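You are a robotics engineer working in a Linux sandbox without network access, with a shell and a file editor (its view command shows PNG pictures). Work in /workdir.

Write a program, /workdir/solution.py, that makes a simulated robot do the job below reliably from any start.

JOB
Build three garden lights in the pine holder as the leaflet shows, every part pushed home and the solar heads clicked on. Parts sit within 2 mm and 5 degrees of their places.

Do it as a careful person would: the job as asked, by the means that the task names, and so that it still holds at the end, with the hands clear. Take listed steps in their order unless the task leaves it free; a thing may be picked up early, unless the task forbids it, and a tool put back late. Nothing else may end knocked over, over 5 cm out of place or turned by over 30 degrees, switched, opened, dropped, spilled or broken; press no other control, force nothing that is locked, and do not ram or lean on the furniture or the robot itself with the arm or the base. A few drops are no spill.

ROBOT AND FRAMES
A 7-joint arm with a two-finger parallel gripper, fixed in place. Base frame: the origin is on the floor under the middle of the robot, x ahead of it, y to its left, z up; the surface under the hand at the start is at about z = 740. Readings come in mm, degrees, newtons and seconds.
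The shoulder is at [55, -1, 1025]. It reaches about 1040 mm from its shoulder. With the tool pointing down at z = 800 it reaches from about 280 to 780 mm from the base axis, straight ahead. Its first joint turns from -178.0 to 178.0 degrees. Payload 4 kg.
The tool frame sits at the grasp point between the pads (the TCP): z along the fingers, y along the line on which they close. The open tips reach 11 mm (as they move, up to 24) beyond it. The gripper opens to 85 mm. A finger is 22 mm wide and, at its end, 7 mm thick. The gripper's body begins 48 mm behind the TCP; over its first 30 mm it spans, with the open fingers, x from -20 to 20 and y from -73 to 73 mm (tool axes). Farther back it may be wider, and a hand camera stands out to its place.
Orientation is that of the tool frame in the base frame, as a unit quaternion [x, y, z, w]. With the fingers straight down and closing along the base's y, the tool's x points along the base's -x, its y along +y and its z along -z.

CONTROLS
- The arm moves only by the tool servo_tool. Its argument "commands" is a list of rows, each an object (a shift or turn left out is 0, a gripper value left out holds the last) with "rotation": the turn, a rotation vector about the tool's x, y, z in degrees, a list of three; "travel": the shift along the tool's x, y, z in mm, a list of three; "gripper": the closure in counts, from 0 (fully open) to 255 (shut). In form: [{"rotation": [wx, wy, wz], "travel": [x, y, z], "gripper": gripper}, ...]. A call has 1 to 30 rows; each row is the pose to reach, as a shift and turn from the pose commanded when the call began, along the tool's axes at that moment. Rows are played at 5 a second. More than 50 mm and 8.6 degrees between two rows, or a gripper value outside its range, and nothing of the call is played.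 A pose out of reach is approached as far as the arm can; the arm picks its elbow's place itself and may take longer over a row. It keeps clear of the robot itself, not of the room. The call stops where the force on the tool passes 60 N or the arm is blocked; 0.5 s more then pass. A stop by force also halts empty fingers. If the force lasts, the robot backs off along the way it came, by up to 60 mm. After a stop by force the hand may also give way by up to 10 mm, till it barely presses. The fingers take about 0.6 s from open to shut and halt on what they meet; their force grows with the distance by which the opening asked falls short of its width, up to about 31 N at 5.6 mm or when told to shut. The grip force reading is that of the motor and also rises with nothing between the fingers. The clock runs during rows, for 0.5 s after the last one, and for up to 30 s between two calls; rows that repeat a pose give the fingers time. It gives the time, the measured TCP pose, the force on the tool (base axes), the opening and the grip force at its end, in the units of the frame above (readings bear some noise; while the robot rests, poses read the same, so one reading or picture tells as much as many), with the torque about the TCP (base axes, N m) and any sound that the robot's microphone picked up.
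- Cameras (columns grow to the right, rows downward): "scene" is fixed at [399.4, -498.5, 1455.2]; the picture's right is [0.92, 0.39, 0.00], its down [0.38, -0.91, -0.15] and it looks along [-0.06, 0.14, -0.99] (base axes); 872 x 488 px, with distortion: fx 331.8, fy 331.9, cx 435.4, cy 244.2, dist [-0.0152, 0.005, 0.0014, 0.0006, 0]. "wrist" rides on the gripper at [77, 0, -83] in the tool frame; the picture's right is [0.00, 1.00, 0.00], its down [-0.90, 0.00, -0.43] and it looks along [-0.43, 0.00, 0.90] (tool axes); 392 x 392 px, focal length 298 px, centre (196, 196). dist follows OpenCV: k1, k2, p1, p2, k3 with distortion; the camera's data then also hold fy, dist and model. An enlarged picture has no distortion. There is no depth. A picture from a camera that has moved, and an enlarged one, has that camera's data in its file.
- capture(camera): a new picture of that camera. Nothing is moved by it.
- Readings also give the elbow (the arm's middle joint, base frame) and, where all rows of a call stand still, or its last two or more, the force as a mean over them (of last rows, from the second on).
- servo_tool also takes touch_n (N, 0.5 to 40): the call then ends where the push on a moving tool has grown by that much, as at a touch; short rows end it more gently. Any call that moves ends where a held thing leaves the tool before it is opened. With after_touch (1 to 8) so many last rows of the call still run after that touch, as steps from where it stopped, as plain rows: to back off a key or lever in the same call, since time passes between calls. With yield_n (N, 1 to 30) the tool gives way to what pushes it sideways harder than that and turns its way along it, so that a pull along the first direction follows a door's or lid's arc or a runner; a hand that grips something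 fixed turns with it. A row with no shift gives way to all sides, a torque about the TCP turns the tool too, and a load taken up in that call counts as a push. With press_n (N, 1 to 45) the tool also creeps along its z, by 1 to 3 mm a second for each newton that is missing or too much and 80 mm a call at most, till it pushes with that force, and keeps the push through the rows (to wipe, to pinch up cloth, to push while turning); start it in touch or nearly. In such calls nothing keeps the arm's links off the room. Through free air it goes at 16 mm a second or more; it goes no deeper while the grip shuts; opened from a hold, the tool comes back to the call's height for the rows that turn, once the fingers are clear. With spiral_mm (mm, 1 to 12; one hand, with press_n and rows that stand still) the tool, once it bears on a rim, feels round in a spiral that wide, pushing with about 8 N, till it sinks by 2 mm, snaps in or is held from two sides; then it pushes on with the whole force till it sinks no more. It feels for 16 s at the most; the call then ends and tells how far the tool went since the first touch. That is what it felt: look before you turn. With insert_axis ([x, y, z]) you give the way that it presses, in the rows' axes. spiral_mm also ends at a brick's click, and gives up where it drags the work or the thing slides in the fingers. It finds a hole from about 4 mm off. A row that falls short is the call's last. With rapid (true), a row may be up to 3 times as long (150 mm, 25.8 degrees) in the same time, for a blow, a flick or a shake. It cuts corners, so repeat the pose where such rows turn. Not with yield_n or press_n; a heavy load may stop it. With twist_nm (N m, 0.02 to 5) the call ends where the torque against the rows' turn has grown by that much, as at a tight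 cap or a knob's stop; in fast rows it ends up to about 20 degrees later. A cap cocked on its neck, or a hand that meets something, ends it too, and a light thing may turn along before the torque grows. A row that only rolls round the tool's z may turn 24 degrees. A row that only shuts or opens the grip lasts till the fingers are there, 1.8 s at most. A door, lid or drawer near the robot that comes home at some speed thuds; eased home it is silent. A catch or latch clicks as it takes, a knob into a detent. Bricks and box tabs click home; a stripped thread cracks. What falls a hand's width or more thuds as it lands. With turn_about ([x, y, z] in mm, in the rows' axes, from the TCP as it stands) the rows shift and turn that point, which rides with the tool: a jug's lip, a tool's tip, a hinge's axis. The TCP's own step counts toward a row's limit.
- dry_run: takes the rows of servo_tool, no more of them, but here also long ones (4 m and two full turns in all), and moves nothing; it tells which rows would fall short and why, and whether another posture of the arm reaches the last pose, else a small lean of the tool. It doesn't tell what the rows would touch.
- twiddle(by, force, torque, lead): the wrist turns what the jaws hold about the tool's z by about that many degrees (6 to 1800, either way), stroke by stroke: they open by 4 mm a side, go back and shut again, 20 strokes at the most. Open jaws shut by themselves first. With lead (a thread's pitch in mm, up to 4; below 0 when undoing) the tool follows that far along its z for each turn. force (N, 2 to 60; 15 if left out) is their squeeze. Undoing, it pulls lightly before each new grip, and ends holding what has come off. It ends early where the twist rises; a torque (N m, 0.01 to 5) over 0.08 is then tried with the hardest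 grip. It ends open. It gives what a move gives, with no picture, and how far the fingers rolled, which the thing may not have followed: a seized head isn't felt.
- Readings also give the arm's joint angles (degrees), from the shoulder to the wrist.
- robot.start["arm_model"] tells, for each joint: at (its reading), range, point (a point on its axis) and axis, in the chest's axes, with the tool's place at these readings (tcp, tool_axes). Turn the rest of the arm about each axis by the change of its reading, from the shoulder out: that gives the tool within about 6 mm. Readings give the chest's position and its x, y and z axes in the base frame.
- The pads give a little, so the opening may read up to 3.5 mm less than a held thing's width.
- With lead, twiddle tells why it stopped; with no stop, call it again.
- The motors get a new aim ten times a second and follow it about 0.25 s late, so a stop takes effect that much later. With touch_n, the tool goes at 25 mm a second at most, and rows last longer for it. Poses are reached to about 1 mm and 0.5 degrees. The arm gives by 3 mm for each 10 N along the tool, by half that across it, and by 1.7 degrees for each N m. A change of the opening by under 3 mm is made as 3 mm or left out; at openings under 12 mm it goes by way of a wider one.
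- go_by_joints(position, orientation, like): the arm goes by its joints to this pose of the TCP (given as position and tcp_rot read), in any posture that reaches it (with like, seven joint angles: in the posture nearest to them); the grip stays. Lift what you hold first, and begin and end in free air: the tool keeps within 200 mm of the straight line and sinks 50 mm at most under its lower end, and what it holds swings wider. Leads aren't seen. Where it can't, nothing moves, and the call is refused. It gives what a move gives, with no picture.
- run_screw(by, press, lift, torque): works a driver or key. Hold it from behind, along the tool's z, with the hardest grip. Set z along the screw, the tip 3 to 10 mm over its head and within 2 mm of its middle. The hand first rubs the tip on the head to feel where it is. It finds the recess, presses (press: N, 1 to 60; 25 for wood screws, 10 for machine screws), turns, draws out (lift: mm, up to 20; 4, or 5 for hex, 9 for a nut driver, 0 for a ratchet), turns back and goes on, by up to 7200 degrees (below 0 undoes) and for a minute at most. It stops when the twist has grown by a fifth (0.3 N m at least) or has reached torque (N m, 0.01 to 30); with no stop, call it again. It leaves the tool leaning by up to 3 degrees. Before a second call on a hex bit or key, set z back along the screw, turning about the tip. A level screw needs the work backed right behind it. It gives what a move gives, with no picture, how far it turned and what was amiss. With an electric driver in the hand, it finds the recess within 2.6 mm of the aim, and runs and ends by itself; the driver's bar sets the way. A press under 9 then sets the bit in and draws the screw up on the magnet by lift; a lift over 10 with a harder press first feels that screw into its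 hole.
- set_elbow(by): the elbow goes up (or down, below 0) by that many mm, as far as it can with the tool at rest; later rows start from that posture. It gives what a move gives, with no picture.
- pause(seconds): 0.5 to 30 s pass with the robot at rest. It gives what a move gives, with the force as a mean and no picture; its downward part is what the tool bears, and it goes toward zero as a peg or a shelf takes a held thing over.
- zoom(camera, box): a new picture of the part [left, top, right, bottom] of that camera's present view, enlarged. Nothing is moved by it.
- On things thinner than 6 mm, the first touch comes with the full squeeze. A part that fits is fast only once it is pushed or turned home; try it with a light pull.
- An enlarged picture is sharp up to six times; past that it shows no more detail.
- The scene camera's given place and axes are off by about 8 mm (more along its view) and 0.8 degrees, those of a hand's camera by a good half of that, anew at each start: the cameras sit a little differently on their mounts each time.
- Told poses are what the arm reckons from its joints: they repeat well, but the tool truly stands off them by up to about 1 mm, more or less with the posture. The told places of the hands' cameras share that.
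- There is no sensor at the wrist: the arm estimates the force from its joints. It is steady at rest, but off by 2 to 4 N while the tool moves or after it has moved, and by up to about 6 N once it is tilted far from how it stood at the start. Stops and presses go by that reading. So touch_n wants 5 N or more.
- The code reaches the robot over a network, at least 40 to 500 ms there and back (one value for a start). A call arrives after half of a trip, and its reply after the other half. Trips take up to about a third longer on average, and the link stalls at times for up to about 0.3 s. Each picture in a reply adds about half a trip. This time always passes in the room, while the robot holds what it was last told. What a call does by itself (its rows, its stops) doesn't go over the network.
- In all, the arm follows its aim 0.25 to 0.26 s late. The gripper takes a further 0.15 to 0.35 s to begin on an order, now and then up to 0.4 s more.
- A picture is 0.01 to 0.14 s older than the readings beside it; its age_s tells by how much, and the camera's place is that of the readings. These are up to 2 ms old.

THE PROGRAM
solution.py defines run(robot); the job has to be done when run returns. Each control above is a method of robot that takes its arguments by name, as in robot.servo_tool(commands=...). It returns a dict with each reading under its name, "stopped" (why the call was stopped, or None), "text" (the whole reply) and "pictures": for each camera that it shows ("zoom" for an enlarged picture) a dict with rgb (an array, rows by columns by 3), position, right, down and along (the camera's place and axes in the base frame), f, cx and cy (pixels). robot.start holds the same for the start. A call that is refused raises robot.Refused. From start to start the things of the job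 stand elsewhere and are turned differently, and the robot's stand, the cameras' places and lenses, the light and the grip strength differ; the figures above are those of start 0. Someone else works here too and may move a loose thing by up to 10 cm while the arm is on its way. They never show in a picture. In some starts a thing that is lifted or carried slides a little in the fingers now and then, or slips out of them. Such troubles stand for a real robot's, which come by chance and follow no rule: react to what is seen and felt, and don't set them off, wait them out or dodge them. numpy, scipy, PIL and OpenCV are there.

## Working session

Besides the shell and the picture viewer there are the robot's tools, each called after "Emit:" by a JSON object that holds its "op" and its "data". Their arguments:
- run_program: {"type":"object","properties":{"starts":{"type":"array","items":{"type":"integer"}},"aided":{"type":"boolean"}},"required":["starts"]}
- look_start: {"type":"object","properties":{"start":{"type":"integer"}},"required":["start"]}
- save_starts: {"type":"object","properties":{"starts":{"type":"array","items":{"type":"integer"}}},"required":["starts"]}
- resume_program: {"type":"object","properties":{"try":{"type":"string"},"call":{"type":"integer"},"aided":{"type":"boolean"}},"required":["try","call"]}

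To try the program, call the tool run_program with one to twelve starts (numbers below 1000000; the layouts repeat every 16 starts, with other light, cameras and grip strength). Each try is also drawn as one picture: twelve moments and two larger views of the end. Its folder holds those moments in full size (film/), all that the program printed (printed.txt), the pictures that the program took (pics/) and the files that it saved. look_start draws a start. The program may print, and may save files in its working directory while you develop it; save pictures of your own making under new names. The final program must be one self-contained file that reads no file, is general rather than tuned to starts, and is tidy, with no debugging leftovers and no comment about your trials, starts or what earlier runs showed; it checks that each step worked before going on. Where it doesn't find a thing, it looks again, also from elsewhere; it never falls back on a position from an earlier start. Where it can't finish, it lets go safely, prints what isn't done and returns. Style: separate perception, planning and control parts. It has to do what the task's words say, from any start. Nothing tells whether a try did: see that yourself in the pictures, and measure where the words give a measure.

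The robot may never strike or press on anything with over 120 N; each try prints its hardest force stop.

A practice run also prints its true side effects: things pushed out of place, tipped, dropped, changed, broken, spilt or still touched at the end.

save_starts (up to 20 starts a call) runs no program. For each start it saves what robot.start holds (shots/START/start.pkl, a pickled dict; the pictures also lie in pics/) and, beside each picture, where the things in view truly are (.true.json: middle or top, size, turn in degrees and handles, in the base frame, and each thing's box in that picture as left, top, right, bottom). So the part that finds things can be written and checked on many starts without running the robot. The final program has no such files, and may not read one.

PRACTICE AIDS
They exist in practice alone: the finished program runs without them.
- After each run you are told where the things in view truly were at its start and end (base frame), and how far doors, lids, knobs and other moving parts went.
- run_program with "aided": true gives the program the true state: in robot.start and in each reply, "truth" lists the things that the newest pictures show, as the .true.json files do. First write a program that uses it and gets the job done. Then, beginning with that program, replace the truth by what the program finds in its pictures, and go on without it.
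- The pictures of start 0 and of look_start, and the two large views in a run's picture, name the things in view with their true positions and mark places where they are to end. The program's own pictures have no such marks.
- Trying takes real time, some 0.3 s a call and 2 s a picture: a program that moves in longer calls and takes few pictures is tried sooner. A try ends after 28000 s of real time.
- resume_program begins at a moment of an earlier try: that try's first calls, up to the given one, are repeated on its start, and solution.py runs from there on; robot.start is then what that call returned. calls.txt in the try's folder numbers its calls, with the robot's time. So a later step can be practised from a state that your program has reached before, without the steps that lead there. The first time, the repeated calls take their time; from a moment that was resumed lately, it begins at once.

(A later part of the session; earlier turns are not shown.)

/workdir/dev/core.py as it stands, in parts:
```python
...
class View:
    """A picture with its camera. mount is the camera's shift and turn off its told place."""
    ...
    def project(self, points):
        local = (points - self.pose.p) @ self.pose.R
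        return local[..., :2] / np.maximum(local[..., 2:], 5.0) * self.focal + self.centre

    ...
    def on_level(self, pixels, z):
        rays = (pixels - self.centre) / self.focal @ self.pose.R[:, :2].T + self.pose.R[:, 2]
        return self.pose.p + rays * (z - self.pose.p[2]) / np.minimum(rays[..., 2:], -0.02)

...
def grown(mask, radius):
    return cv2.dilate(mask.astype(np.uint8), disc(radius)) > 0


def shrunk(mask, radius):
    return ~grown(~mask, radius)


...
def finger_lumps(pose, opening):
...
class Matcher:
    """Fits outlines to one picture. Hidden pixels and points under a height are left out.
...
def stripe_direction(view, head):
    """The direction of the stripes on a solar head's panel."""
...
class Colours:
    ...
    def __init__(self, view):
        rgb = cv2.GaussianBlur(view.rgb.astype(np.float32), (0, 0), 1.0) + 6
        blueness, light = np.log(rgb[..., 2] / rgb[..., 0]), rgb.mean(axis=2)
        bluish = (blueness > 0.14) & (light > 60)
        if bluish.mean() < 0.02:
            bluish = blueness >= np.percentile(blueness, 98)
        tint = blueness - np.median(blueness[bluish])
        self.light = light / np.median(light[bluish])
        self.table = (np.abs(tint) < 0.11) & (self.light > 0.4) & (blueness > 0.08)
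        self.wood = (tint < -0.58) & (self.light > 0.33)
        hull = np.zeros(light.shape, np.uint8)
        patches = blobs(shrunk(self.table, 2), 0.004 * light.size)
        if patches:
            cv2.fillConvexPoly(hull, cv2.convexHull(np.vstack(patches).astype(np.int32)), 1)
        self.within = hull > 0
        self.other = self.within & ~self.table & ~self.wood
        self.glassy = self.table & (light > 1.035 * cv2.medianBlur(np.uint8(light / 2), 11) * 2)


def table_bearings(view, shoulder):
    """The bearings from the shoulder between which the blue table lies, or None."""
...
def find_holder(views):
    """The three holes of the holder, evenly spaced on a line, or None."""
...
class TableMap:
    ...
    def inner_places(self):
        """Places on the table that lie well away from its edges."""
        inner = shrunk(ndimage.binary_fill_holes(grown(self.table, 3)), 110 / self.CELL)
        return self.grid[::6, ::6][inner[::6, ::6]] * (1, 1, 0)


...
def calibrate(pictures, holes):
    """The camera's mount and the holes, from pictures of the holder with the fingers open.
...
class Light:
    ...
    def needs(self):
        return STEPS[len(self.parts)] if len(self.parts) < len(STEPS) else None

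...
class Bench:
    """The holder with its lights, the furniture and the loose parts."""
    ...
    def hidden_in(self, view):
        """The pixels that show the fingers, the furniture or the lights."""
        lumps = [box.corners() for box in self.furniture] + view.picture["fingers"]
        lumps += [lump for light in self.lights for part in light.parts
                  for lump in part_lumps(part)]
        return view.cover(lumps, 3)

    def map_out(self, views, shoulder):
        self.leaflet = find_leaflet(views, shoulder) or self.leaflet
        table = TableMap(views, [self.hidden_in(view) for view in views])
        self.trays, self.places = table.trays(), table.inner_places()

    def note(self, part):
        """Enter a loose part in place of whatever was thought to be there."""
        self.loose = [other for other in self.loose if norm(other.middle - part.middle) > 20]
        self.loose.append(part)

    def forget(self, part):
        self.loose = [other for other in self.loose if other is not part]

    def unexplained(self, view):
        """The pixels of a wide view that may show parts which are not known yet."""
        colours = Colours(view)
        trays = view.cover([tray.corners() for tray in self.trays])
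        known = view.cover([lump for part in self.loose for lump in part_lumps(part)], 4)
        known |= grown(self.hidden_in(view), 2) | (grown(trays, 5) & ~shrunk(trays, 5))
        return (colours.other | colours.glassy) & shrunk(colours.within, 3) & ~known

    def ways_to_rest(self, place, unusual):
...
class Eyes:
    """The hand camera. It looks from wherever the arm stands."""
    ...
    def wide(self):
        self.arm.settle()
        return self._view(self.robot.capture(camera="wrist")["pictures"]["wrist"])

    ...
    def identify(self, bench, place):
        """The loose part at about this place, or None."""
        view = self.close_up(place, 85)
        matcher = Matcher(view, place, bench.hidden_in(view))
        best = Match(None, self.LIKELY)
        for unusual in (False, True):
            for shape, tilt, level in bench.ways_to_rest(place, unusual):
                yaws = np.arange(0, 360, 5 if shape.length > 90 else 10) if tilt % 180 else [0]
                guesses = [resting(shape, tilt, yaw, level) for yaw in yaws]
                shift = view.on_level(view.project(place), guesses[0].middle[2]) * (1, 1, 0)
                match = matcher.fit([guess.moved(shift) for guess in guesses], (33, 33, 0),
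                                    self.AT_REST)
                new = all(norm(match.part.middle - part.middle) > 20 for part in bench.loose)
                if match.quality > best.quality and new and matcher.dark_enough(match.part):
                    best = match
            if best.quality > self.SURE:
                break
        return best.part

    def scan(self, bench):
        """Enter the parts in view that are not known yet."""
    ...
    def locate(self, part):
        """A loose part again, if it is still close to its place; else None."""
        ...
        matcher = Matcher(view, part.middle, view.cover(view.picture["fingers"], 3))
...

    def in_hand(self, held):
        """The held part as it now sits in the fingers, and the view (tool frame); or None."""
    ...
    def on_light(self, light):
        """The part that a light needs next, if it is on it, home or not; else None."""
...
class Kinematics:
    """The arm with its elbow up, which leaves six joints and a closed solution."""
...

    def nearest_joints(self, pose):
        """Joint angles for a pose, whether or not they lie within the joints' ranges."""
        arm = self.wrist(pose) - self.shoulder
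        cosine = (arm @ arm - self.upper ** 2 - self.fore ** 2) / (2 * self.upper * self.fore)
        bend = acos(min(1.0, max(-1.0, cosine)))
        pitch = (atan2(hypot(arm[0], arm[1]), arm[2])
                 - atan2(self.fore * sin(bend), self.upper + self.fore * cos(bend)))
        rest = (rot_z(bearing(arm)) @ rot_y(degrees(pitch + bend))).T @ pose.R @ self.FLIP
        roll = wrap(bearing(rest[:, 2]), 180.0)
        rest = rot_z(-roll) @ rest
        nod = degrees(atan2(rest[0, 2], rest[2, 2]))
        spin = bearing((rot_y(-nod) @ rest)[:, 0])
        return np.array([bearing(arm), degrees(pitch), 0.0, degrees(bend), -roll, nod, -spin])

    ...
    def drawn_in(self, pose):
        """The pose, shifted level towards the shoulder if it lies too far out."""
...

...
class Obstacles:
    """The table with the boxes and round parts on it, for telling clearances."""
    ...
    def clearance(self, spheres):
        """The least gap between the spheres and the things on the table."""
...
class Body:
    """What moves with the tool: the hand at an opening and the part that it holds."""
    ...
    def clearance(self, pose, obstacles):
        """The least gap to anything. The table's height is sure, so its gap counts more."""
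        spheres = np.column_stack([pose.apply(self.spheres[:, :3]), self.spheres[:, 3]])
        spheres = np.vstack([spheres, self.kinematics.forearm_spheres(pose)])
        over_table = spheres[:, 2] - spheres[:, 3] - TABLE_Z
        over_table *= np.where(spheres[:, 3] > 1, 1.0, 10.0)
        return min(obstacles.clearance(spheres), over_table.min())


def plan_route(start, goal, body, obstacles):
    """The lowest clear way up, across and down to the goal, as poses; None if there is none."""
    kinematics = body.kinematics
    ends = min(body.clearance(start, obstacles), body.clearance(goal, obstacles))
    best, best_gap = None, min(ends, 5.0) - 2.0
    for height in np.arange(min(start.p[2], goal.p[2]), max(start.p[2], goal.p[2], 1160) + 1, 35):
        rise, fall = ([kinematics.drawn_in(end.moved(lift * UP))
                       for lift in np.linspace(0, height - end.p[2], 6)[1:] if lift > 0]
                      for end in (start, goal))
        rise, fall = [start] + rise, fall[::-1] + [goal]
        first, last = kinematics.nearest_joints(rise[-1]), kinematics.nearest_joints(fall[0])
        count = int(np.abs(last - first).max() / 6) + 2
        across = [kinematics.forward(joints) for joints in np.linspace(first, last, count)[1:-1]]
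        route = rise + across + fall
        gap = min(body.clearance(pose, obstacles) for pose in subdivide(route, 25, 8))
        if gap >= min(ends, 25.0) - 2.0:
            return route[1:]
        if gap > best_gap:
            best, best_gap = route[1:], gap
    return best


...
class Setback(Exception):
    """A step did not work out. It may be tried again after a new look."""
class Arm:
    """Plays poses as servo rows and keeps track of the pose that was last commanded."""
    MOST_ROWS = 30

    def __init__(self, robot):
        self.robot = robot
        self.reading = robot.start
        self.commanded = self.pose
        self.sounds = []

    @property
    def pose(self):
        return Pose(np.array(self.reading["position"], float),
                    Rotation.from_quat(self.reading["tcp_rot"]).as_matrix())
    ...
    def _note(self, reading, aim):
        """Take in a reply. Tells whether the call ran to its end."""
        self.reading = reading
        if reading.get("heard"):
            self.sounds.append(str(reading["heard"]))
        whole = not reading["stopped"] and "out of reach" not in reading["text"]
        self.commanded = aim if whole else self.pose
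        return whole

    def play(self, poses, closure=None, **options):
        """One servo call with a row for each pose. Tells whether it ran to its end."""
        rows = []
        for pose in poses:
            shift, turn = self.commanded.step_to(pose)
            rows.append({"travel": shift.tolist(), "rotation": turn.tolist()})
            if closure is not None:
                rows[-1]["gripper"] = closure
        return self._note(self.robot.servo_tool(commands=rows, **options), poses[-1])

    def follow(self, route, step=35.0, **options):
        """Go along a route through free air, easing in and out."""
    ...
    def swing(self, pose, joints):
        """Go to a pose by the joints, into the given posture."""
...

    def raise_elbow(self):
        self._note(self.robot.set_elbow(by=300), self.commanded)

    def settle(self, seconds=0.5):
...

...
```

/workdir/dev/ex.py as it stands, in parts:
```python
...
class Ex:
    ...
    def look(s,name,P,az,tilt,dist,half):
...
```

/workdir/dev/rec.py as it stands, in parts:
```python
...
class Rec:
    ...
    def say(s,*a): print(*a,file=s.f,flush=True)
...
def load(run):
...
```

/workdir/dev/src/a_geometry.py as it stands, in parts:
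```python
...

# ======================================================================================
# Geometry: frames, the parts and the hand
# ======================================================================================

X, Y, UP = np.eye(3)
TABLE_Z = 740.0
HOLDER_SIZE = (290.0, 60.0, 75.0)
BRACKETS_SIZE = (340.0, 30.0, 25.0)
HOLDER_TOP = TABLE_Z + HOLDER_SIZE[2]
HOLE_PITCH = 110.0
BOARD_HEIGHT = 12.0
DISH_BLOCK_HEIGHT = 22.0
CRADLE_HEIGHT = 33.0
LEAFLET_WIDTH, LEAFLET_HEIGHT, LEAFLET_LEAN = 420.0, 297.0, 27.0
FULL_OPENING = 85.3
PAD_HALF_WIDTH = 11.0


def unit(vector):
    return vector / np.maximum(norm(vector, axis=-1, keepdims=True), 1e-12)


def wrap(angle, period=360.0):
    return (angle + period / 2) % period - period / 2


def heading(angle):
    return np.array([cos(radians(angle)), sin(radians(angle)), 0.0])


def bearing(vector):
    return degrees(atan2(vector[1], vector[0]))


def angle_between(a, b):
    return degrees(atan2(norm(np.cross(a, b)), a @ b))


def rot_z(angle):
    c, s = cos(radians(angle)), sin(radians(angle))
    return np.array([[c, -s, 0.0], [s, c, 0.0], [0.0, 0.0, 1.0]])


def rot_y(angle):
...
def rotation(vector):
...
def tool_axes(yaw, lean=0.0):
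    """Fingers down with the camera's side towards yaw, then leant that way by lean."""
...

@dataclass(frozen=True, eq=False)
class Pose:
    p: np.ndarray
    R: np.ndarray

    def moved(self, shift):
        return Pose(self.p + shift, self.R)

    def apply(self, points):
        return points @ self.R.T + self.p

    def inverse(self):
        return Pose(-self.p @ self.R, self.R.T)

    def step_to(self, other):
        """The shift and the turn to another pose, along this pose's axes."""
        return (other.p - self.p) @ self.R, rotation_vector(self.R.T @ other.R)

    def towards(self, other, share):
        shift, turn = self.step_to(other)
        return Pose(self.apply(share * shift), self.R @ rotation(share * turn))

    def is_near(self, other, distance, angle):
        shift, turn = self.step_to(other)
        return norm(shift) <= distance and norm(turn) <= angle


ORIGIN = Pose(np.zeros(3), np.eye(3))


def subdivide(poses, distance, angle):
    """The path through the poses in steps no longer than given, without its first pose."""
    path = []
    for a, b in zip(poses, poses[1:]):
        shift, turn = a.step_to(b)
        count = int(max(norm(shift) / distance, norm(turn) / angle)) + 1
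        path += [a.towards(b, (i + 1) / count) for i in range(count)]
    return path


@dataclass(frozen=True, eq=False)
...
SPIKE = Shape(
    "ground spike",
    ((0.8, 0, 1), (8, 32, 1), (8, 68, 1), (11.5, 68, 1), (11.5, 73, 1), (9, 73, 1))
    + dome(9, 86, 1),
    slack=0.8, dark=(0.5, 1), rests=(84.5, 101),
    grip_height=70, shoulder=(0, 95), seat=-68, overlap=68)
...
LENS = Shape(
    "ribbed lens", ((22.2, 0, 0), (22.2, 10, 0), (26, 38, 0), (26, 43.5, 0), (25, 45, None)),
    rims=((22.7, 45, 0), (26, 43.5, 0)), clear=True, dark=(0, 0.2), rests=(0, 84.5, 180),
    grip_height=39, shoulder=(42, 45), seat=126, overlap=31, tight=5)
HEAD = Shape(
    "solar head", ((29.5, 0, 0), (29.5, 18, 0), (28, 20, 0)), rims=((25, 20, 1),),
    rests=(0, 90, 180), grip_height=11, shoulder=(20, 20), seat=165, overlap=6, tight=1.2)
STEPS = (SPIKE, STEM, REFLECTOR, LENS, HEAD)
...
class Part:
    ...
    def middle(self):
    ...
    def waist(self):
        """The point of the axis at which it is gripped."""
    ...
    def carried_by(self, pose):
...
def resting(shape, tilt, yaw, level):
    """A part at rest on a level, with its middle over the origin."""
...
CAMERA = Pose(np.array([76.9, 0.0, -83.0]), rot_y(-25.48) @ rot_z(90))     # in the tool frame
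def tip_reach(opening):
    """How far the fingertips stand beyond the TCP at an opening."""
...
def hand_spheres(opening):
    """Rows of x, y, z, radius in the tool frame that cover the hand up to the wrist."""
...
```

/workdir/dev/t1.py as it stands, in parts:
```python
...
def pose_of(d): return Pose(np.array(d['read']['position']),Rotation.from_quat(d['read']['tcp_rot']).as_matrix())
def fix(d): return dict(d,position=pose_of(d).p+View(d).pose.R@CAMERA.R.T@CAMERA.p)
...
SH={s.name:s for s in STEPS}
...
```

View /tmp/m.png

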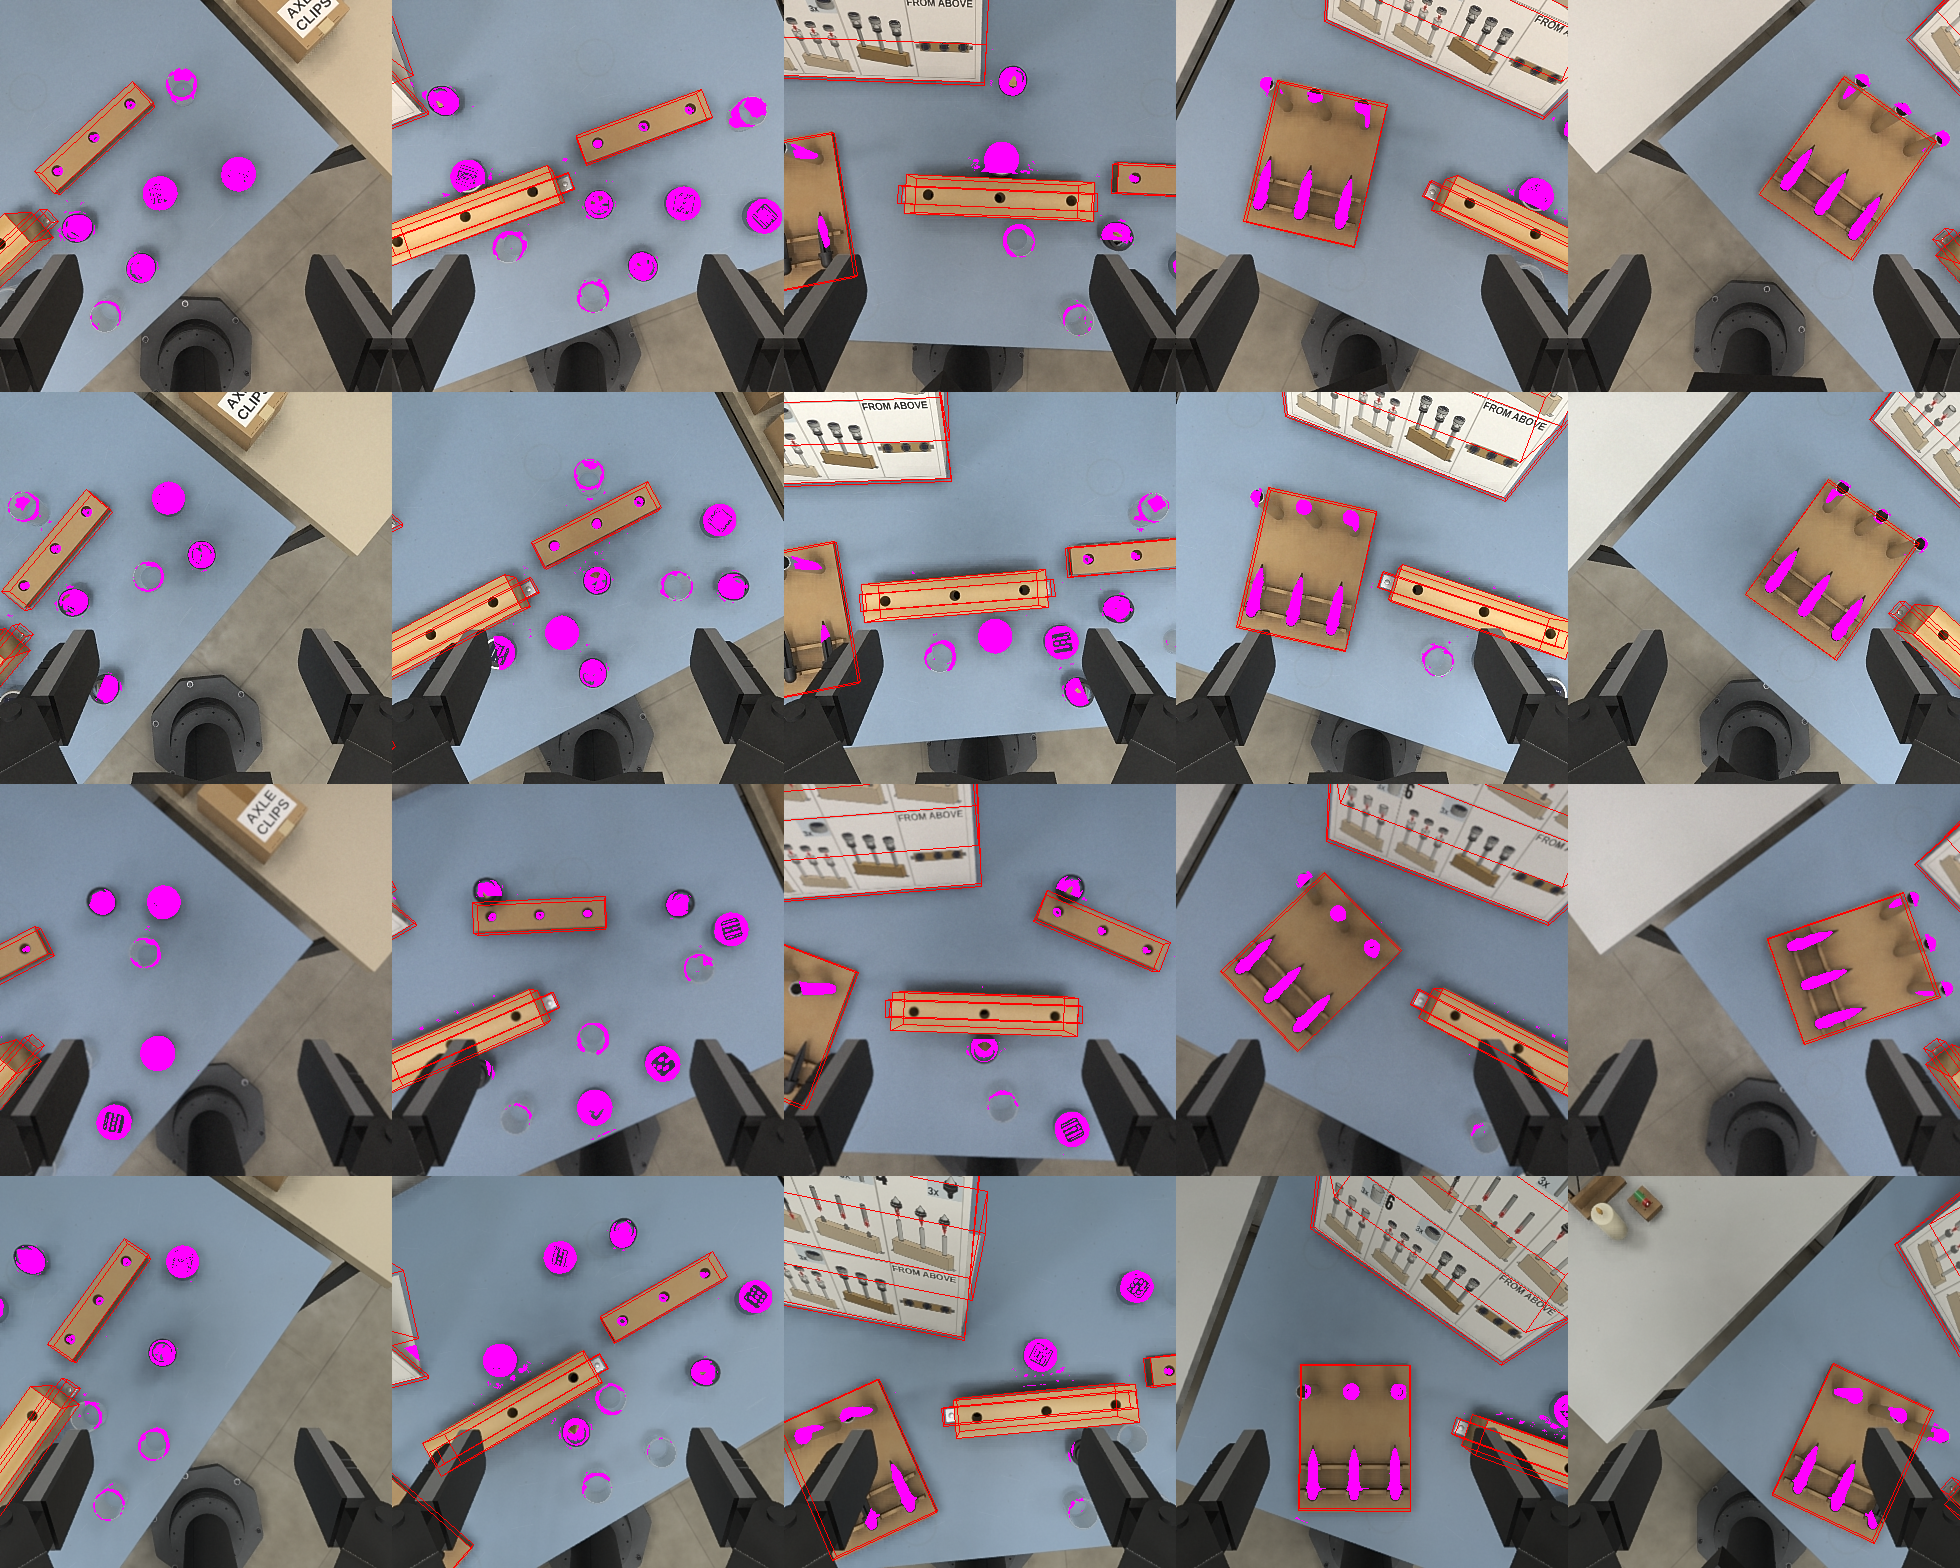

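```bash
cd /workdir/dev; python3 - <<'E'
p='src/b_perception.py';s=open(p).read()
s=s.replace("""        self.glassy = self.table & (light > 1.035 * cv2.medianBlur(np.uint8(light / 2), 11) * 2)
""","""        self.glassy = self.table & (light > 1.02 * ndimage.median_filter(light, 9))
""")
s=s.replace("""        known |= grown(self.hidden_in(view), 2) | (grown(trays, 5) & ~shrunk(trays, 5))
""","""        known |= grown(self.hidden_in(view), 2)
        known |= grown(trays, 5) & ~shrunk(trays, 5) & (colours.light > 0.45)
""")
s=s.replace("""                shift = view.on_level(view.project(place), guesses[0].middle[2]) * (1, 1, 0)
                match = matcher.fit([guess.moved(shift) for guess in guesses], (33, 33, 0),
                                    self.AT_REST)
""","""                height = (guesses[0].middle[2] + guesses[0].waist[2]) / 2
                shift = view.on_level(view.project(place), height) * LEVEL
                match = matcher.fit([guess.moved(shift) for guess in guesses], (33, 33, 0),
                                    self.AT_REST)
""").replace("* (1, 1, 0)","* LEVEL")
open(p,'w').write(s)
p='src/a_geometry.py';s=open(p).read()
s=s.replace("TABLE_Z = 740.0\n","LEVEL = X + Y\nTABLE_Z = 740.0\n")
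open(p,'w').write(s)

p='src/c_planning.py';s=open(p).read()
s=s.replace('''    def nearest_joints(self, pose):
        """Joint angles for a pose, whether or not they lie within the joints' ranges."""''','''    def nearest_joints(self, pose, fifth=0.0):
        """Joint angles for a pose, in range or not, with the fifth near the given angle."""''')
s=s.replace("roll = wrap(bearing(rest[:, 2]), 180.0)","roll = wrap(bearing(rest[:, 2]) + fifth, 180.0) - fifth")
s=s.replace("def plan_route(start, goal, body, obstacles):","def plan_route(start, posture, goal, body, obstacles):")
s=s.replace("""        first, last = kinematics.nearest_joints(rise[-1]), kinematics.nearest_joints(fall[0])
""","""        first, last = posture, kinematics.nearest_joints(goal)
        for pose in rise:
            first = kinematics.nearest_joints(pose, 0.5 * first[4])
        for pose in fall[::-1]:
            last = kinematics.nearest_joints(pose, 0.5 * last[4])
""")
s=s.replace('''        return min(obstacles.clearance(spheres), over_table.min())
''','''        return min(obstacles.clearance(spheres), over_table.min())

    def cost(self, poses, obstacles):
        """How awkward the worst of some poses is; infinite if one is out of reach or too tight."""
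        worst = 0.0
        for pose in poses:
            joints = self.kinematics.joints(pose)
            gap = -1.0 if joints is None else self.clearance(pose, obstacles)
            if gap < 2.5:
                return np.inf
            bend, roll, nod, spin = np.abs(joints[3:])
            worst = max(worst, max(22 - gap, 0) ** 2 / 6 + max(30 - bend, bend - 138, 0)
                        + max(roll - 50, 0) + max(nod - 105, 0) + max(15 - nod, 0) * roll / 40
                        + 0.04 * spin + max(spin - 125, 0))
        return worst
''')
s+='''

@dataclass(frozen=True, eq=False)
class Hold:
    """A pose of the tool with a part between the fingers."""
    cost: float
    pose: Pose
    part: Part

    @property
    def held(self):
        """The part in the tool frame."""
        return self.part.carried_by(self.pose.inverse())


def pad_point(part, axes):
    """Where on the pads a part's waist is to sit (tool frame), for a tool with these axes."""
    tip = tip_reach(part.shape.width - 2)
    down, along = -UP @ axes, part.axis @ axes
    if part.shape is SPIKE:
        x, depth = 5.0 * np.sign(along[0]), 8.5
    else:
        x, depth = 0.0, 13.0
    room = part.waist[2] - part.lowest - 2.5

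    def deepest(x):
        return (room - abs(down[0]) * PAD_HALF_WIDTH + down[0] * x) / down[2]

    if part.shape is not SPIKE and deepest(x) < depth:
        x = np.clip(14 * down[0], -5.5, 5.5)
    depth = min(depth, deepest(x))
    return np.array([x, 0.0, tip - depth]) if depth > 4 else None


def pose_for(held, part, yaw):
    """The tool pose that puts a held part in a place, with the closing line square to yaw."""
    def frame(axis, side):
        side = unit(side - (side @ axis) * axis)
        return np.column_stack([np.cross(side, axis), side, axis])

    axes = frame(part.axis, heading(yaw - 90)) @ frame(held.axis, Y).T
    return Pose(part.foot - axes @ held.foot, axes)


def yaw_of(pose):
    return bearing(pose.R[:, 1]) + 90


class Planner:
    """Chooses how to grip a part and how to set it in its place."""
    HOVER = 70.0
    YAWS = np.arange(0, 360, 15)

    def __init__(self, kinematics, bench):
        self.kinematics, self.bench = kinematics, bench

    def obstacles(self, without=()):
        parts = [part for part in self.bench.parts if not any(part is other for other in without)]
        return Obstacles(self.bench.furniture + self.bench.trays, parts)

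    def over(self, pose, height=HOVER):
        return self.kinematics.drawn_in(pose.moved(height * UP))

    def grasps(self, part, without=()):
        """The ways to take a part, the easiest first."""
        if 4 < part.tilt < 176:
            yaws, leans = bearing(part.axis) + np.array([0, 180]), np.arange(-60, 61, 3)
        else:
            yaws, leans = self.YAWS, np.arange(0, 50, 7)
        body = Body(self.kinematics, part.shape.free_opening)
        obstacles = self.obstacles([part, *without])
        holds = []
        for yaw, lean in product(yaws, leans):
            axes = tool_axes(yaw, lean)
            point = pad_point(part, axes)
            if point is not None:
                pose = Pose(part.waist - axes @ point, axes)
                cost = body.cost([pose, self.over(pose)], obstacles) + 0.3 * abs(lean)
                holds.append(Hold(cost + 0.004 * lean ** 2, pose, part))
        return sorted((hold for hold in holds if hold.cost < np.inf), key=lambda hold: hold.cost)

    def seating_pose(self, held, light, yaw):
        """Where to let go of a held part: at home, or as deep as the fingers can follow it."""
        pose = pose_for(held, light.seat(), yaw)
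        pads = hand_spheres(round(held.shape.width))
        lowest = pose.apply(pads[pads[:, 3] == 0, :3])[:, 2].min()
        return pose.moved(max(light.hole[2] + 4 - lowest, 0.0) * UP)

    def seating(self, held, light, yaws=YAWS, without=()):
        """The easiest way to set a held part on a light; its cost is infinite if none works."""
        body = Body(self.kinematics, held.shape.free_opening)
        obstacles = self.obstacles([*light.parts[-1:], *without])
        holds = []
        for yaw in yaws:
            pose = self.seating_pose(held, light, yaw)
            cost = body.cost([pose, pose.moved(self.HOVER * UP)], obstacles)
            lean = angle_between(pose.R[:, 2], -UP)
            holds.append(Hold(cost + 0.004 * lean ** 2, pose, held.carried_by(pose)))
        return min(holds, key=lambda hold: hold.cost)

    def direct_grasp(self, part, light, without=()):
        """The easiest grasp from which a part can go straight onto a light, or None."""
        best, seatings = Hold(np.inf, None, part), {}
        for grasp in self.grasps(part, without):
            if grasp.cost > best.cost:
                break
            key = tuple(grasp.held.axis.round(2))
            if key not in seatings:
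                seatings[key] = self.seating(grasp.held, light, without=[part, *without]).cost
            if grasp.cost + seatings[key] < best.cost:
                best = replace(grasp, cost=grasp.cost + seatings[key])
        return best if best.cost < np.inf else None

    def free_places(self, without=()):
        """A few places on the table that have room round them and are easy to reach."""
        obstacles = self.obstacles(without)

        def drawback(place):
            room = obstacles.clearance(np.array([[*place[:2], TABLE_Z + 10, 0.0]]))
            return 0.3 * abs(norm((place - self.kinematics.shoulder)[:2]) - 560) - min(room, 130)

        places = []
        for place in sorted(self.bench.places, key=drawback)[:60]:
            if all(norm(place - other) > 70 for other in places):
                places.append(place)
        return places[:6]

    def set_downs(self, held, tilt, places, without=()):
        """The ways to lay a held part on the table at a tilt, the easiest first."""
        body = Body(self.kinematics, held.shape.free_opening)
        obstacles = self.obstacles(without)
        holds = []
        for place, yaw, flip in product(places, self.YAWS, (0, 180) if tilt % 180 else (0,)):
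            part = resting(held.shape, tilt, yaw, TABLE_Z).moved(place)
            pose = pose_for(held, part, yaw + flip)
            room = obstacles.clearance(np.array([[*part.middle, held.shape.length / 2 + 20]]))
            if pose.R[2, 2] < -0.45 and room > 10:
                holds.append(Hold(body.cost([pose, self.over(pose)], obstacles), pose, part))
        return sorted((hold for hold in holds if hold.cost < np.inf), key=lambda hold: hold.cost)

    def lay_over(self, held, light, without=()):
        """Where to lay a held part so that it can be taken anew for a light, or None."""
        places = self.free_places(without)
        best = Hold(np.inf, None, held)
        for tilt in held.shape.rests:
            if tilt < 180 and (tilt > 0 or held.shape in (LENS, HEAD)):
                for hold in self.set_downs(held, tilt, places, without)[:40:3]:
                    if hold.cost < best.cost - 30:
                        after = self.direct_grasp(hold.part, light, without)
                        if after is not None and hold.cost + after.cost < best.cost:
                            best = replace(hold, cost=hold.cost + after.cost)
        return best if best.cost < np.inf else None

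    def grasp(self, part, light):
        """The best grasp on a part, if need be one from which it has to be laid over; or None."""
        direct = self.direct_grasp(part, light)
        if direct is not None:
            return direct
        tried = set()
        for grasp in self.grasps(part):
            key = tuple((grasp.held.axis * 4).round())
            if key not in tried and self.lay_over(grasp.held, light, [part]) is not None:
                return replace(grasp, cost=grasp.cost + 1000)
            tried.add(key)
        return None
'''
open(p,'w').write(s)

p='src/d_control.py';s=open(p).read()
a=s.index('    def raise_elbow')
s=s[:a]+'''    def settle(self):
        """Let the arm come to rest, so that its reading holds for the next pictures."""
        if not self.still:
            self._note(self.robot.pause(seconds=0.5), self.commanded)
            self.still = True

    def align(self, pose, within=0.35):
        """Creep onto a pose that is close by."""
        for _ in range(5):
            self.settle()
            shift, turn = self.pose.step_to(pose)
            if norm((pose.p - self.pose.p) * (1, 1, 0.4)) < within and norm(turn) < 0.4:
                break
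            aim = Pose(self.commanded.apply(0.8 * shift), self.commanded.R @ rotation(0.8 * turn))
            self.play(subdivide([self.commanded, aim], 8, 3) + [aim])

    def lower(self, depth, step):
        """Go straight down until something is touched. Tells whether the way was free."""
        poses = subdivide([self.commanded, self.commanded.moved(-depth * UP)], step, 5)
        return self.play(poses + poses[-1:], touch_n=self.TOUCH)

    def press(self, line, floor, force, rest):
        """Push down a plumb line until the force is up by so much, the floor passed or a snap."""
        heard = len(self.sounds)
        for _ in range(14):
            missing = force - (self.force[2] - rest)
            if missing < 1 or self.pose.p[2] < floor or "snap" in " ".join(self.sounds[heard:]):
                break
            shift = 0.8 * (line - self.pose.p) * LEVEL - min(0.5 + self.GIVE * missing, 3.5) * UP
            aim = self.commanded.moved(shift)
            if not self.play([self.commanded.towards(aim, 0.5), aim, aim]):
                break
        self.play([Pose(self.pose.p, self.commanded.R)] * 2)

    def set_opening(self, opening):
        self.play([self.commanded] * 3, opening=opening)
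'''
s=s.replace("""    MOST_ROWS = 30
""","""    MOST_ROWS = 30
    TOUCH = 7.0
    GIVE = 0.3              # mm for each newton
""").replace("""        self.sounds = []
""","""        self.sounds = []
        self.still = True
""").replace("""        self.reading = reading
        if""","""        self.reading, self.still = reading, False
        if""").replace("closure=None","opening=None").replace("""            if closure is not None:
                rows[-1]["gripper"] = closure""","""            if opening is not None:
                rows[-1]["gripper"] = round(255 * (1 - min(opening / FULL_OPENING, 1.0)))""")
open(p,'w').write(s)
open('src/e_job.py','w').write('''

# ======================================================================================
# The job
# ======================================================================================

class Builder:
    """Works through the leaflet: each kind of part goes onto all lights before the next."""
    LOOKOUTS = ((540, 30), (560, 40), (430, 15))     # distance from the shoulder, lean
    LOOKOUT_HEIGHT = 1170.0
    GAP = 9.0               # between a held part and what it goes on, while lining up
    HOME = 1.0              # a part that stands no higher than this over its seat is home
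    TRIES = 8

    def __init__(self, robot):
        self.robot = robot
        self.arm = Arm(robot)
        self.eyes = Eyes(robot, self.arm)
        self.kinematics = Kinematics(robot.start)
        self.bench = self.planner = self.bearings = None
        self.held = None

    # ---- Moving about ----

    def lookout(self, direction, distance, lean):
        x, y, _ = self.kinematics.shoulder + distance * heading(direction)
        return Pose(np.array([x, y, self.LOOKOUT_HEIGHT]), tool_axes(direction, lean))

    def straighten_arm(self):
        """Bring the elbow up over the line from the shoulder to the hand, high above the table."""
        pose = self.lookout(bearing(self.arm.pose.p - self.kinematics.shoulder), 480, 15)
        if not self.arm.swing(pose, self.kinematics.joints(pose)):
            raise Setback("the arm could not be straightened")

    def travel(self, goal, opening=None):
        """Go to a pose by a clear route, changing the opening on the way if one is given."""
        obstacles = self.planner.obstacles() if self.planner else Obstacles([], [])
        body = Body(self.kinematics, max(self.arm.opening, opening or 0), self.held)
        route = plan_route(self.arm.pose, self.arm.joints, goal, body, obstacles)
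        if route is None:
            raise Setback("there is no clear way")
        if not self.arm.follow(route, opening=opening):
            raise Setback("the arm did not get there")

    def rise(self, height):
        if not self.arm.follow([self.kinematics.drawn_in(self.arm.commanded.moved(height * UP))],
                               step=20):
            raise Setback("the arm could not rise")

    # ---- Looking round ----

    def sweep(self, distance, lean):
        """Stop at lookouts all along the table."""
        directions = np.linspace(self.bearings[0] + 12, self.bearings[1] - 12, 5)
        if bearing(self.arm.pose.p - self.kinematics.shoulder) > directions[2]:
            directions = directions[::-1]
        for direction in directions:
            self.travel(self.lookout(direction, distance, lean), FULL_OPENING)
            yield direction

    def find_bench(self):
        """Find the table and the holder, and calibrate the hand camera on the holder."""
        shoulder = self.kinematics.shoulder
        scene = self.robot.capture(camera="scene")["pictures"]["scene"]
        self.bearings = table_bearings(View(scene), shoulder)
        if self.bearings is None:
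            self.bearings = bearing(scene["position"] - shoulder) + np.array([-60, 60])
        self.straighten_arm()
        self.travel(self.lookout(np.mean(self.bearings), 480, 15), FULL_OPENING)
        self.straighten_arm()
        views = []
        for distance, lean in self.LOOKOUTS:
            views += [self.eyes.wide() for _ in self.sweep(distance, lean)]
            holes = find_holder(views)
            if holes is not None:
                break
        else:
            raise Setback("the holder was not found")
        pictures = [view.picture for view in views]
        for yaw, lean in ((-90, 0), (0, 25), (90, 0)):
            axes = tool_axes(bearing(holes[1] - shoulder) + yaw, lean)
            self.travel(Pose(holes[1] - axes @ CAMERA.apply(280 * UP), axes))
            pictures.append(self.eyes.wide().picture)
        calibration = calibrate(pictures, holes)
        if calibration is None:
            raise Setback("the holder's holes were not seen well enough")
        self.eyes.mount, holes = calibration
        self.bench = Bench(holes)
        self.bench.map_out([View(view.picture, self.eyes.mount) for view in views], shoulder)
        self.planner = Planner(self.kinematics, self.bench)

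    def survey(self):
        """Find all loose parts afresh, from further lookouts while some are missing."""
        self.travel(self.lookout(bearing(self.arm.pose.p - self.kinematics.shoulder), 480, 15))
        self.bench.loose = []
        for distance, lean in self.LOOKOUTS:
            for _ in self.sweep(distance, lean):
                self.eyes.scan(self.bench)
            shapes = [part.shape for part in self.bench.parts]
            if all(shapes.count(shape) >= len(self.bench.lights) for shape in STEPS):
                break

    # ---- Taking a part ----

    def choose_grasp(self, light):
        parts = [part for part in self.bench.loose if part.shape is light.needs]
        for plan in (self.planner.direct_grasp, self.planner.grasp):
            grasps = [grasp for grasp in (plan(part, light) for part in parts) if grasp]
            if grasps:
                return min(grasps, key=lambda grasp: grasp.cost)
        raise Setback(f"no {light.needs.name} can be taken")

    def look_again(self, part):
        """Update a loose part from a close look. If it has gone, look for it round about."""
        found = self.eyes.locate(part)
        self.bench.forget(part)
        if found is not None:
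            self.bench.note(found)
        return found

    def fetch(self, light):
        """Take a part for a light and lift it."""
        grasp = self.choose_grasp(light)
        shape = grasp.part.shape
        for _ in range(3):
            self.travel(self.planner.over(grasp.pose), shape.free_opening)
            part = self.look_again(grasp.part)
            if part is None:
                raise Setback(f"the {shape.name} is not where it was")
            moved = norm(part.waist - grasp.part.waist)
            if moved < 3:
                break
            grasp = self.planner.grasp(part, light) or self.choose_grasp(light)
        else:
            raise Setback(f"the {shape.name} does not keep still")
        pose = pose_for(grasp.held, part, yaw_of(grasp.pose))
        self.arm.align(self.planner.over(pose), within=1.0)
        self.arm.follow([pose.moved(40 * UP)])
        if not self.arm.lower(40, 5):
            raise Setback(f"the fingers met something beside the {shape.name}")
        self.arm.align(pose, within=0.5)
        held = part.carried_by(self.arm.pose.inverse())
        seen = self.eyes.in_hand(held)
        if seen is None or norm(seen[0].waist - held.waist) > 4:
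            raise Setback(f"the {shape.name} is not between the fingers")
        self.arm.set_opening(0)
        self.bench.forget(part)
        self.held = held
        self.check_hold()
        self.rise(self.planner.HOVER)

    def check_hold(self):
        shape = self.held.shape
        if self.arm.opening < min(10, 0.6 * shape.width):
            self.held = None
            raise Setback(f"the {shape.name} is not in the fingers")

    def look_at_held(self):
        """Measure how the part sits in the fingers now."""
        self.check_hold()
        seen = self.eyes.in_hand(self.held)
        if seen is None:
            raise Setback(f"the {self.held.shape.name} cannot be made out in the fingers")
        self.held, view = seen
        return view

    # ---- Fitting a part ----

    def choose_seating(self, light):
        """How to set the held part on a light. A head's stripes are to run across the holder."""
        view = self.look_at_held()
        if self.held.shape is HEAD:
            stripes = pose_for(self.held, light.seat(), 0).R @ stripe_direction(view, self.held)
            yaws = self.bench.yaw - bearing(stripes) + np.array([90, 270])
            seating = self.planner.seating(self.held, light, yaws)
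            if seating.cost < 60:
                return seating
        return self.planner.seating(self.held, light)

    def insert(self, light, yaw):
        """Line the held part up over a light and lower it. Tells whether it has gone in."""
        seat = light.seat()
        shape = seat.shape
        start = seat.moved((shape.overlap + self.GAP) * UP)
        self.travel(pose_for(self.held, start.moved(12 * UP), yaw))
        for nudge in [0 * X] * 2 + [1.3 * heading(yaw + 60 * i) for i in (0, 3, 1, 4, 2, 5)]:
            self.look_at_held()
            self.arm.align(pose_for(self.held, start.moved(nudge), yaw))
            line, rest = self.arm.pose.p, self.arm.force[2]
            home = self.planner.seating_pose(self.held, light, yaw).p[2]
            self.arm.lower(line[2] - home - 0.6 * shape.tight, 2.0)
            if self.arm.pose.p[2] - home < shape.tight + 1.5:
                if shape.tight:
                    self.arm.press(line, home - 1.5, 26, rest)
                return True
            self.rise(line[2] - self.arm.commanded.p[2])
        return False

    def let_go(self):
        self.arm.set_opening(self.held.shape.free_opening)
        self.held = None
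        self.rise(self.planner.HOVER)

    def lay_over(self, light):
        """Lay the held part on the table so that it can be taken in a better way."""
        hold = self.planner.lay_over(self.held, light)
        if hold is None:
            raise Setback(f"there is no place to lay the {self.held.shape.name} down")
        self.travel(self.planner.over(hold.pose))
        self.look_at_held()
        pose = pose_for(self.held, hold.part, yaw_of(hold.pose))
        self.arm.follow([pose.moved(15 * UP)])
        self.arm.lower(15, 1.5)
        self.bench.note(hold.part)
        self.let_go()

    def push_home(self, light, part):
        """Push a part that is on a light down with the fingertips."""
        seat = light.seat()
        opening, height = part.shape.shoulder
        tips = Part(part.shape, (tip_reach(opening) + height) * UP, -UP)
        yaw = yaw_of(self.planner.seating(tips, light).pose)
        self.arm.set_opening(opening)
        light.parts.append(part)
        try:
            self.travel(pose_for(tips, replace(part, axis=UP).moved(25 * UP), yaw))
        finally:
            light.parts.pop()
        self.arm.align(pose_for(tips, replace(part, axis=UP).moved(self.GAP * UP), yaw))
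        line, rest = self.arm.pose.p, self.arm.force[2]
        self.arm.lower(self.GAP + 1, 1.5)
        force = 34 if part.shape.tight else 12
        self.arm.press(line, pose_for(tips, seat, yaw).p[2] - 3, force, rest)
        self.rise(50)

    def finish(self, light, snapped):
        """See that the part on a light is home, pushing it if need be, and enter it as done."""
        seat = light.seat()
        for pushes in range(4):
            part = self.eyes.on_light(light)
            if part is None:
                raise Setback(f"the {seat.shape.name} is not on the light")
            proud = part.foot[2] - seat.foot[2]
            if proud < self.HOME + 0.3 * pushes and (seat.shape is not HEAD or snapped or pushes):
                light.parts.append(part.moved(-proud * UP))
                return
            heard = len(self.arm.sounds)
            self.push_home(light, part)
        raise Setback(f"the {seat.shape.name} does not go home")

    def add_part(self, light):
        """Fetch the part that a light needs next and fit it."""
        if self.held is None:
            self.fetch(light)
        seating = self.choose_seating(light)
        heard = len(self.arm.sounds)
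        if seating.cost < np.inf and self.insert(light, yaw_of(seating.pose)):
            self.let_go()
            self.finish(light, "snap" in " ".join(self.arm.sounds[heard:]))
        else:
            self.lay_over(light)

    def recover(self):
        """Get clear after a setback and see how things lie now."""
        if self.held is None:
            if self.arm.opening < 10:
                self.arm.set_opening(20)
            self.rise(max(min(70, 1100 - self.arm.pose.p[2]), 1))
            self.survey()

    def next_light(self, shape):
        """Of the lights that need a part, the one farthest from where those parts lie."""
        lights = [light for light in self.bench.lights if light.needs is shape]
        places = [part.middle for part in self.bench.loose if part.shape is shape]
        return max(lights, default=None,
                   key=lambda light: sum(norm(light.hole - place) for place in places))

    def build(self):
        self.find_bench()
        self.survey()
        for shape in STEPS:
            for _ in range(self.TRIES):
                light = self.next_light(shape)
                if light is None:
                    break
                try:
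                    self.add_part(light)
                except Setback as setback:
                    print(f"Trying again: {setback}.")
                    self.recover()
        self.travel(self.lookout(np.mean(self.bearings), 480, 15), FULL_OPENING)


def run(robot):
    Builder(robot).build()
''')
E
sh build.sh; cat > dbg.py <<'E'
"""dev instrumentation: logs what perception and planning return"""
import core,numpy as np,time,pickle,traceback
from core import *
from rec import Rec
np.set_printoptions(precision=1,suppress=True,linewidth=200)
def fmt(x):
    if isinstance(x,Part): return f'<{x.shape.name.split()[-1]} m{x.middle} t{x.tilt:.1f} y{bearing(x.axis):.0f}>'
    if isinstance(x,Hold): return f'<hold c{x.cost:.0f} {fmt(x.pose)} {fmt(x.part)}>'
    if isinstance(x,Pose): return f'<{x.p} yaw{wrap(yaw_of(x)):.0f} lean{degrees(atan2(x.R[2,0],-x.R[2,2])):.0f}>'
    if isinstance(x,Match): return f'q{x.quality:.2f}{fmt(x.part)}'
    if isinstance(x,Light): return f'<light{x.hole} {len(x.parts)}>'
    if isinstance(x,(View,Bench)): return ''
    if isinstance(x,(tuple,list)): return ' '.join(fmt(y) for y in x)
    return str(x)
def instrument(R):
    ev=open('events.pkl','wb');best=[]
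    def wrapm(cls,name,pre=False):
        f=getattr(cls,name,None)
        if f is None: return
        def g(self,*a,**k):
            if pre: R.say('>>',name,fmt(a))
            if cls is Eyes: R.tag=name;best.clear()
            t=time.process_time()
            try: r=f(self,*a,**k)
            except Setback as e: R.say('!!',name,e);raise
            if not pre or r is not None:
                ex=''
                if cls is Eyes:
                    b=sorted(best,key=lambda m:-m.quality)
                    ex=' '.join(f'{m.part.shape.name.split()[-1]}{m.part.tilt:.0f}:{m.quality:.2f}' for m in b[:3])
                    pickle.dump((name,R.n,self.mount,a,r[0] if isinstance(r,tuple) else r),ev);ev.flush()
                R.say('  =',name,fmt(a),'->',fmt(r),ex,f'{time.process_time()-t:.1f}s')
            if name=='survey': R.say('   loose',fmt(self.bench.loose))
            if name=='find_bench': R.say('   mount',self.eyes.mount.round(2).tolist(),fmt(self.bench.lights))
            return r
        setattr(cls,name,g)
    f0=Matcher.fit
    def fit(s,*a,**k): r=f0(s,*a,**k);best.append(r);return r
    Matcher.fit=fit
    for n in 'identify locate in_hand on_light between_fingers'.split(): wrapm(Eyes,n)
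    for n in 'find_bench survey fetch insert lay_over push_home finish recover choose_grasp choose_seating let_go'.split(): wrapm(Builder,n,True)
def go(robot,fn=None):
    R=Rec(robot);instrument(R)
    try: (fn or core.run)(R)
    except Exception: traceback.print_exc(file=R.f);print(traceback.format_exc()[-400:])
    R.say('END real',round(time.time()-R.t0),'sim',R.last['time_s'])
E
cat > ../solution.py <<'E'
import sys; sys.path.insert(0,'/workdir/dev')
import dbg
def run(robot): dbg.go(robot)
E
cat > t3.py <<'E'
from t1 import *
import json,dbg
cal=pickle.load(open('/tmp/cal.pkl','rb'))
def parts(TR,sh):
    P=[]
    for t in TR:
        s=SH[t['name']];c=np.array(t['centre']);ax=UP
        if s is SPIKE:
            ax=heading(t['yaw']-90)
            if ax@(c-sh)>0: ax=-ax
        elif t['tilt']>20: ax=rot_z(t['yaw']+90)@rot_y(t['tilt'])@UP
        P.append(Part(s,c-ax*s.length/2,ax))
    return P
if __name__=='__main__':
  for run in ['009_start8','009_start15']:
    m,h,sh=cal[run];s=int(run.split('start')[1]);K=Kinematics(pickle.load(open(f'../shots/{s}/start.pkl','rb')));L=load(run)
    S=[View(dict(fix(d),fingers=finger_lumps(pose_of(d),85.3)),m) for d in L if d['tag']=='survey']
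    B=Bench(h);B.map_out(S,sh);B.loose=parts(max((d['truth'] for d in L),key=len),sh);P=Planner(K,B)
    for shape in STEPS:
        for light in B.lights:
            t=time.time();G=[P.grasp(p,light) for p in B.loose if p.shape is shape]
            g=min((g for g in G if g),key=lambda g:g.cost);B.forget(g.part);se=P.seating(g.held,light)
            print(dbg.fmt(g),K.joints(g.pose).round()[3:],dbg.fmt(se.pose),round(se.cost,0),K.nearest_joints(se.pose).round()[3:],sum(g is None for g in G),round(time.time()-t,1))
            light.parts.append(light.seat())
E
python3 t3.py
```

```text
Traceback (most recent call last):
  File "/workdir/dev/t3.py", line 18, in <module>
    B=Bench(h);B.map_out(S,sh);B.loose=parts(max((d['truth'] for d in L),key=len),sh);P=Planner(K,B)
                                       ~~~~~^^^^^^^^^^^^^^^^^^^^^^^^^^^^^^^^^^^^^^^^^
  File "/workdir/dev/t3.py", line 7, in parts
    s=SH[t['name']];c=np.array(t['centre']);ax=UP
      ~~^^^^^^^^^^^
KeyError: 'parts board'
```

```bash
cd /workdir/dev; sed -i "s/    for t in TR:/    for t in [t for t in TR if t['name'] in SH]:/; s/max((d\['truth'\] for d in L),key=len)/max((d['truth'] for d in L),key=lambda T:sum(t['name'] in SH for t in T))/" t3.py; python3 - <<'E'
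from rec import load
for r in ['009_start8','009_start15']:
    print({t['name']:t for d in load(r) for t in d['truth'] if t['name'] not in('ground spike','steel stem','reflector base','ribbed lens','solar head')})
E
python3 t3.py
```

```text
{'parts board': {'name': 'parts board', 'centre': [560.0, -186.0, 756.0], 'size': [200.0, 260.0, 32.0], 'yaw': -119.0, 'tilt': 0, 'foot_top_z': [740.0, 772.0]}, 'dish block': {'name': 'dish block', 'centre': [204.0, -654.0, 751.0], 'size': [230.0, 50.0, 22.0], 'yaw': -137.0, 'tilt': 0, 'foot_top_z': [740.0, 762.0]}, 'leaflet': {'name': 'leaflet', 'centre': [780.0, -418.0, 873.0], 'size': [420.0, 193.0, 265.0], 'yaw': -132.0, 'tilt': 0, 'foot_top_z': [740.0, 1005.0]}}
{'parts board': {'name': 'parts board', 'centre': [476.0, 183.0, 756.0], 'size': [200.0, 260.0, 32.0], 'yaw': -71.0, 'tilt': 0, 'foot_top_z': [740.0, 772.0]}, 'dish block': {'name': 'dish block', 'centre': [600.0, -470.0, 751.0], 'size': [230.0, 50.0, 22.0], 'yaw': -90.0, 'tilt': 0, 'foot_top_z': [740.0, 762.0]}}
<hold c90 <[ 486.8 -145.6  790.1] yaw-29 lean33> <spike m[ 511. -159.  773.] t90.0 y151>> [137. -20. -27.   4.] <[ 335.6 -513.9  841.9] yaw-150 lean-57> 62.0 [ 58. -49.  89. -48.] 0 0.8
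<hold c91 <[519.5 -83.3 789.2] yaw-29 lean42> <spike m[546. -98. 773.] t90.0 y151>> [138. -32. -43.  -1.] <[ 420.1 -441.5  843.8] yaw-120 lean-48> 57.0 [ 42. -36. 100. -47.] 0 0.5
<hold c94 <[ 452.8 -206.6  790.1] yaw-29 lean33> <spike m[ 477. -220.  773.] t90.0 y151>> [139.  -2. -28.   0.] <[ 514.5 -334.9  841.9] yaw60 lean-57> 65.0 [73. 54. 80. 44.] 0 0.2
<hold c0 <[ 600. -289.  847.] yaw-30 lean0> <stem m[ 600. -289.  802.] t0.0 y0>> [64. -0. 65. -2.] <[ 350.4 -505.3  915.6] yaw-60 lean0> 0.0 [67. -0. 70.  0.] 0 0.5
<hold c1 <[ 634. -228.  847.] yaw-30 lean0> <stem m[ 634. -228.  802.] t0.0 y0>> [62. -0. 66. -8.] <[ 428.2 -427.5  915.6] yaw-45 lean0> 0.0 [72. -0. 68.  4.] 0 0.3
<hold c0 <[ 668. -167.  847.] yaw-15 lean0> <stem m[ 668. -167.  802.] t0.0 y0>> [58. -0. 68.  0.] <[ 505.9 -349.7  915.6] yaw-45 lean0> 0.0 [71. -0. 68. -7.] 0 0.1
<hold c0 <[ 351.  -289.   786.4] yaw-45 lean0> <base m[ 351. -289.  777.] t0.0 y0>> [113.  -0.  31.  -0.] <[ 350.4 -505.3  945. ] yaw-60 lean0> 0.0 [64. -0. 74.  0.] 1 0.2
<hold c15 <[  97.  -833.8  785.4] yaw-90 lean28> <base m[  97. -838.  777.] t0.0 y0>> [41.  2. 41. -4.] <[ 425.2 -424.6  944. ] yaw-45 lean28> 4.0 [105.  -7.  24.  11.] 1 0.1Traceback (most recent call last):
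  File "/workdir/dev/t3.py", line 22, in <module>
    g=min((g for g in G if g),key=lambda g:g.cost);B.forget(g.part);se=P.seating(g.held,light)
ValueError: min() iterable argument is empty
```

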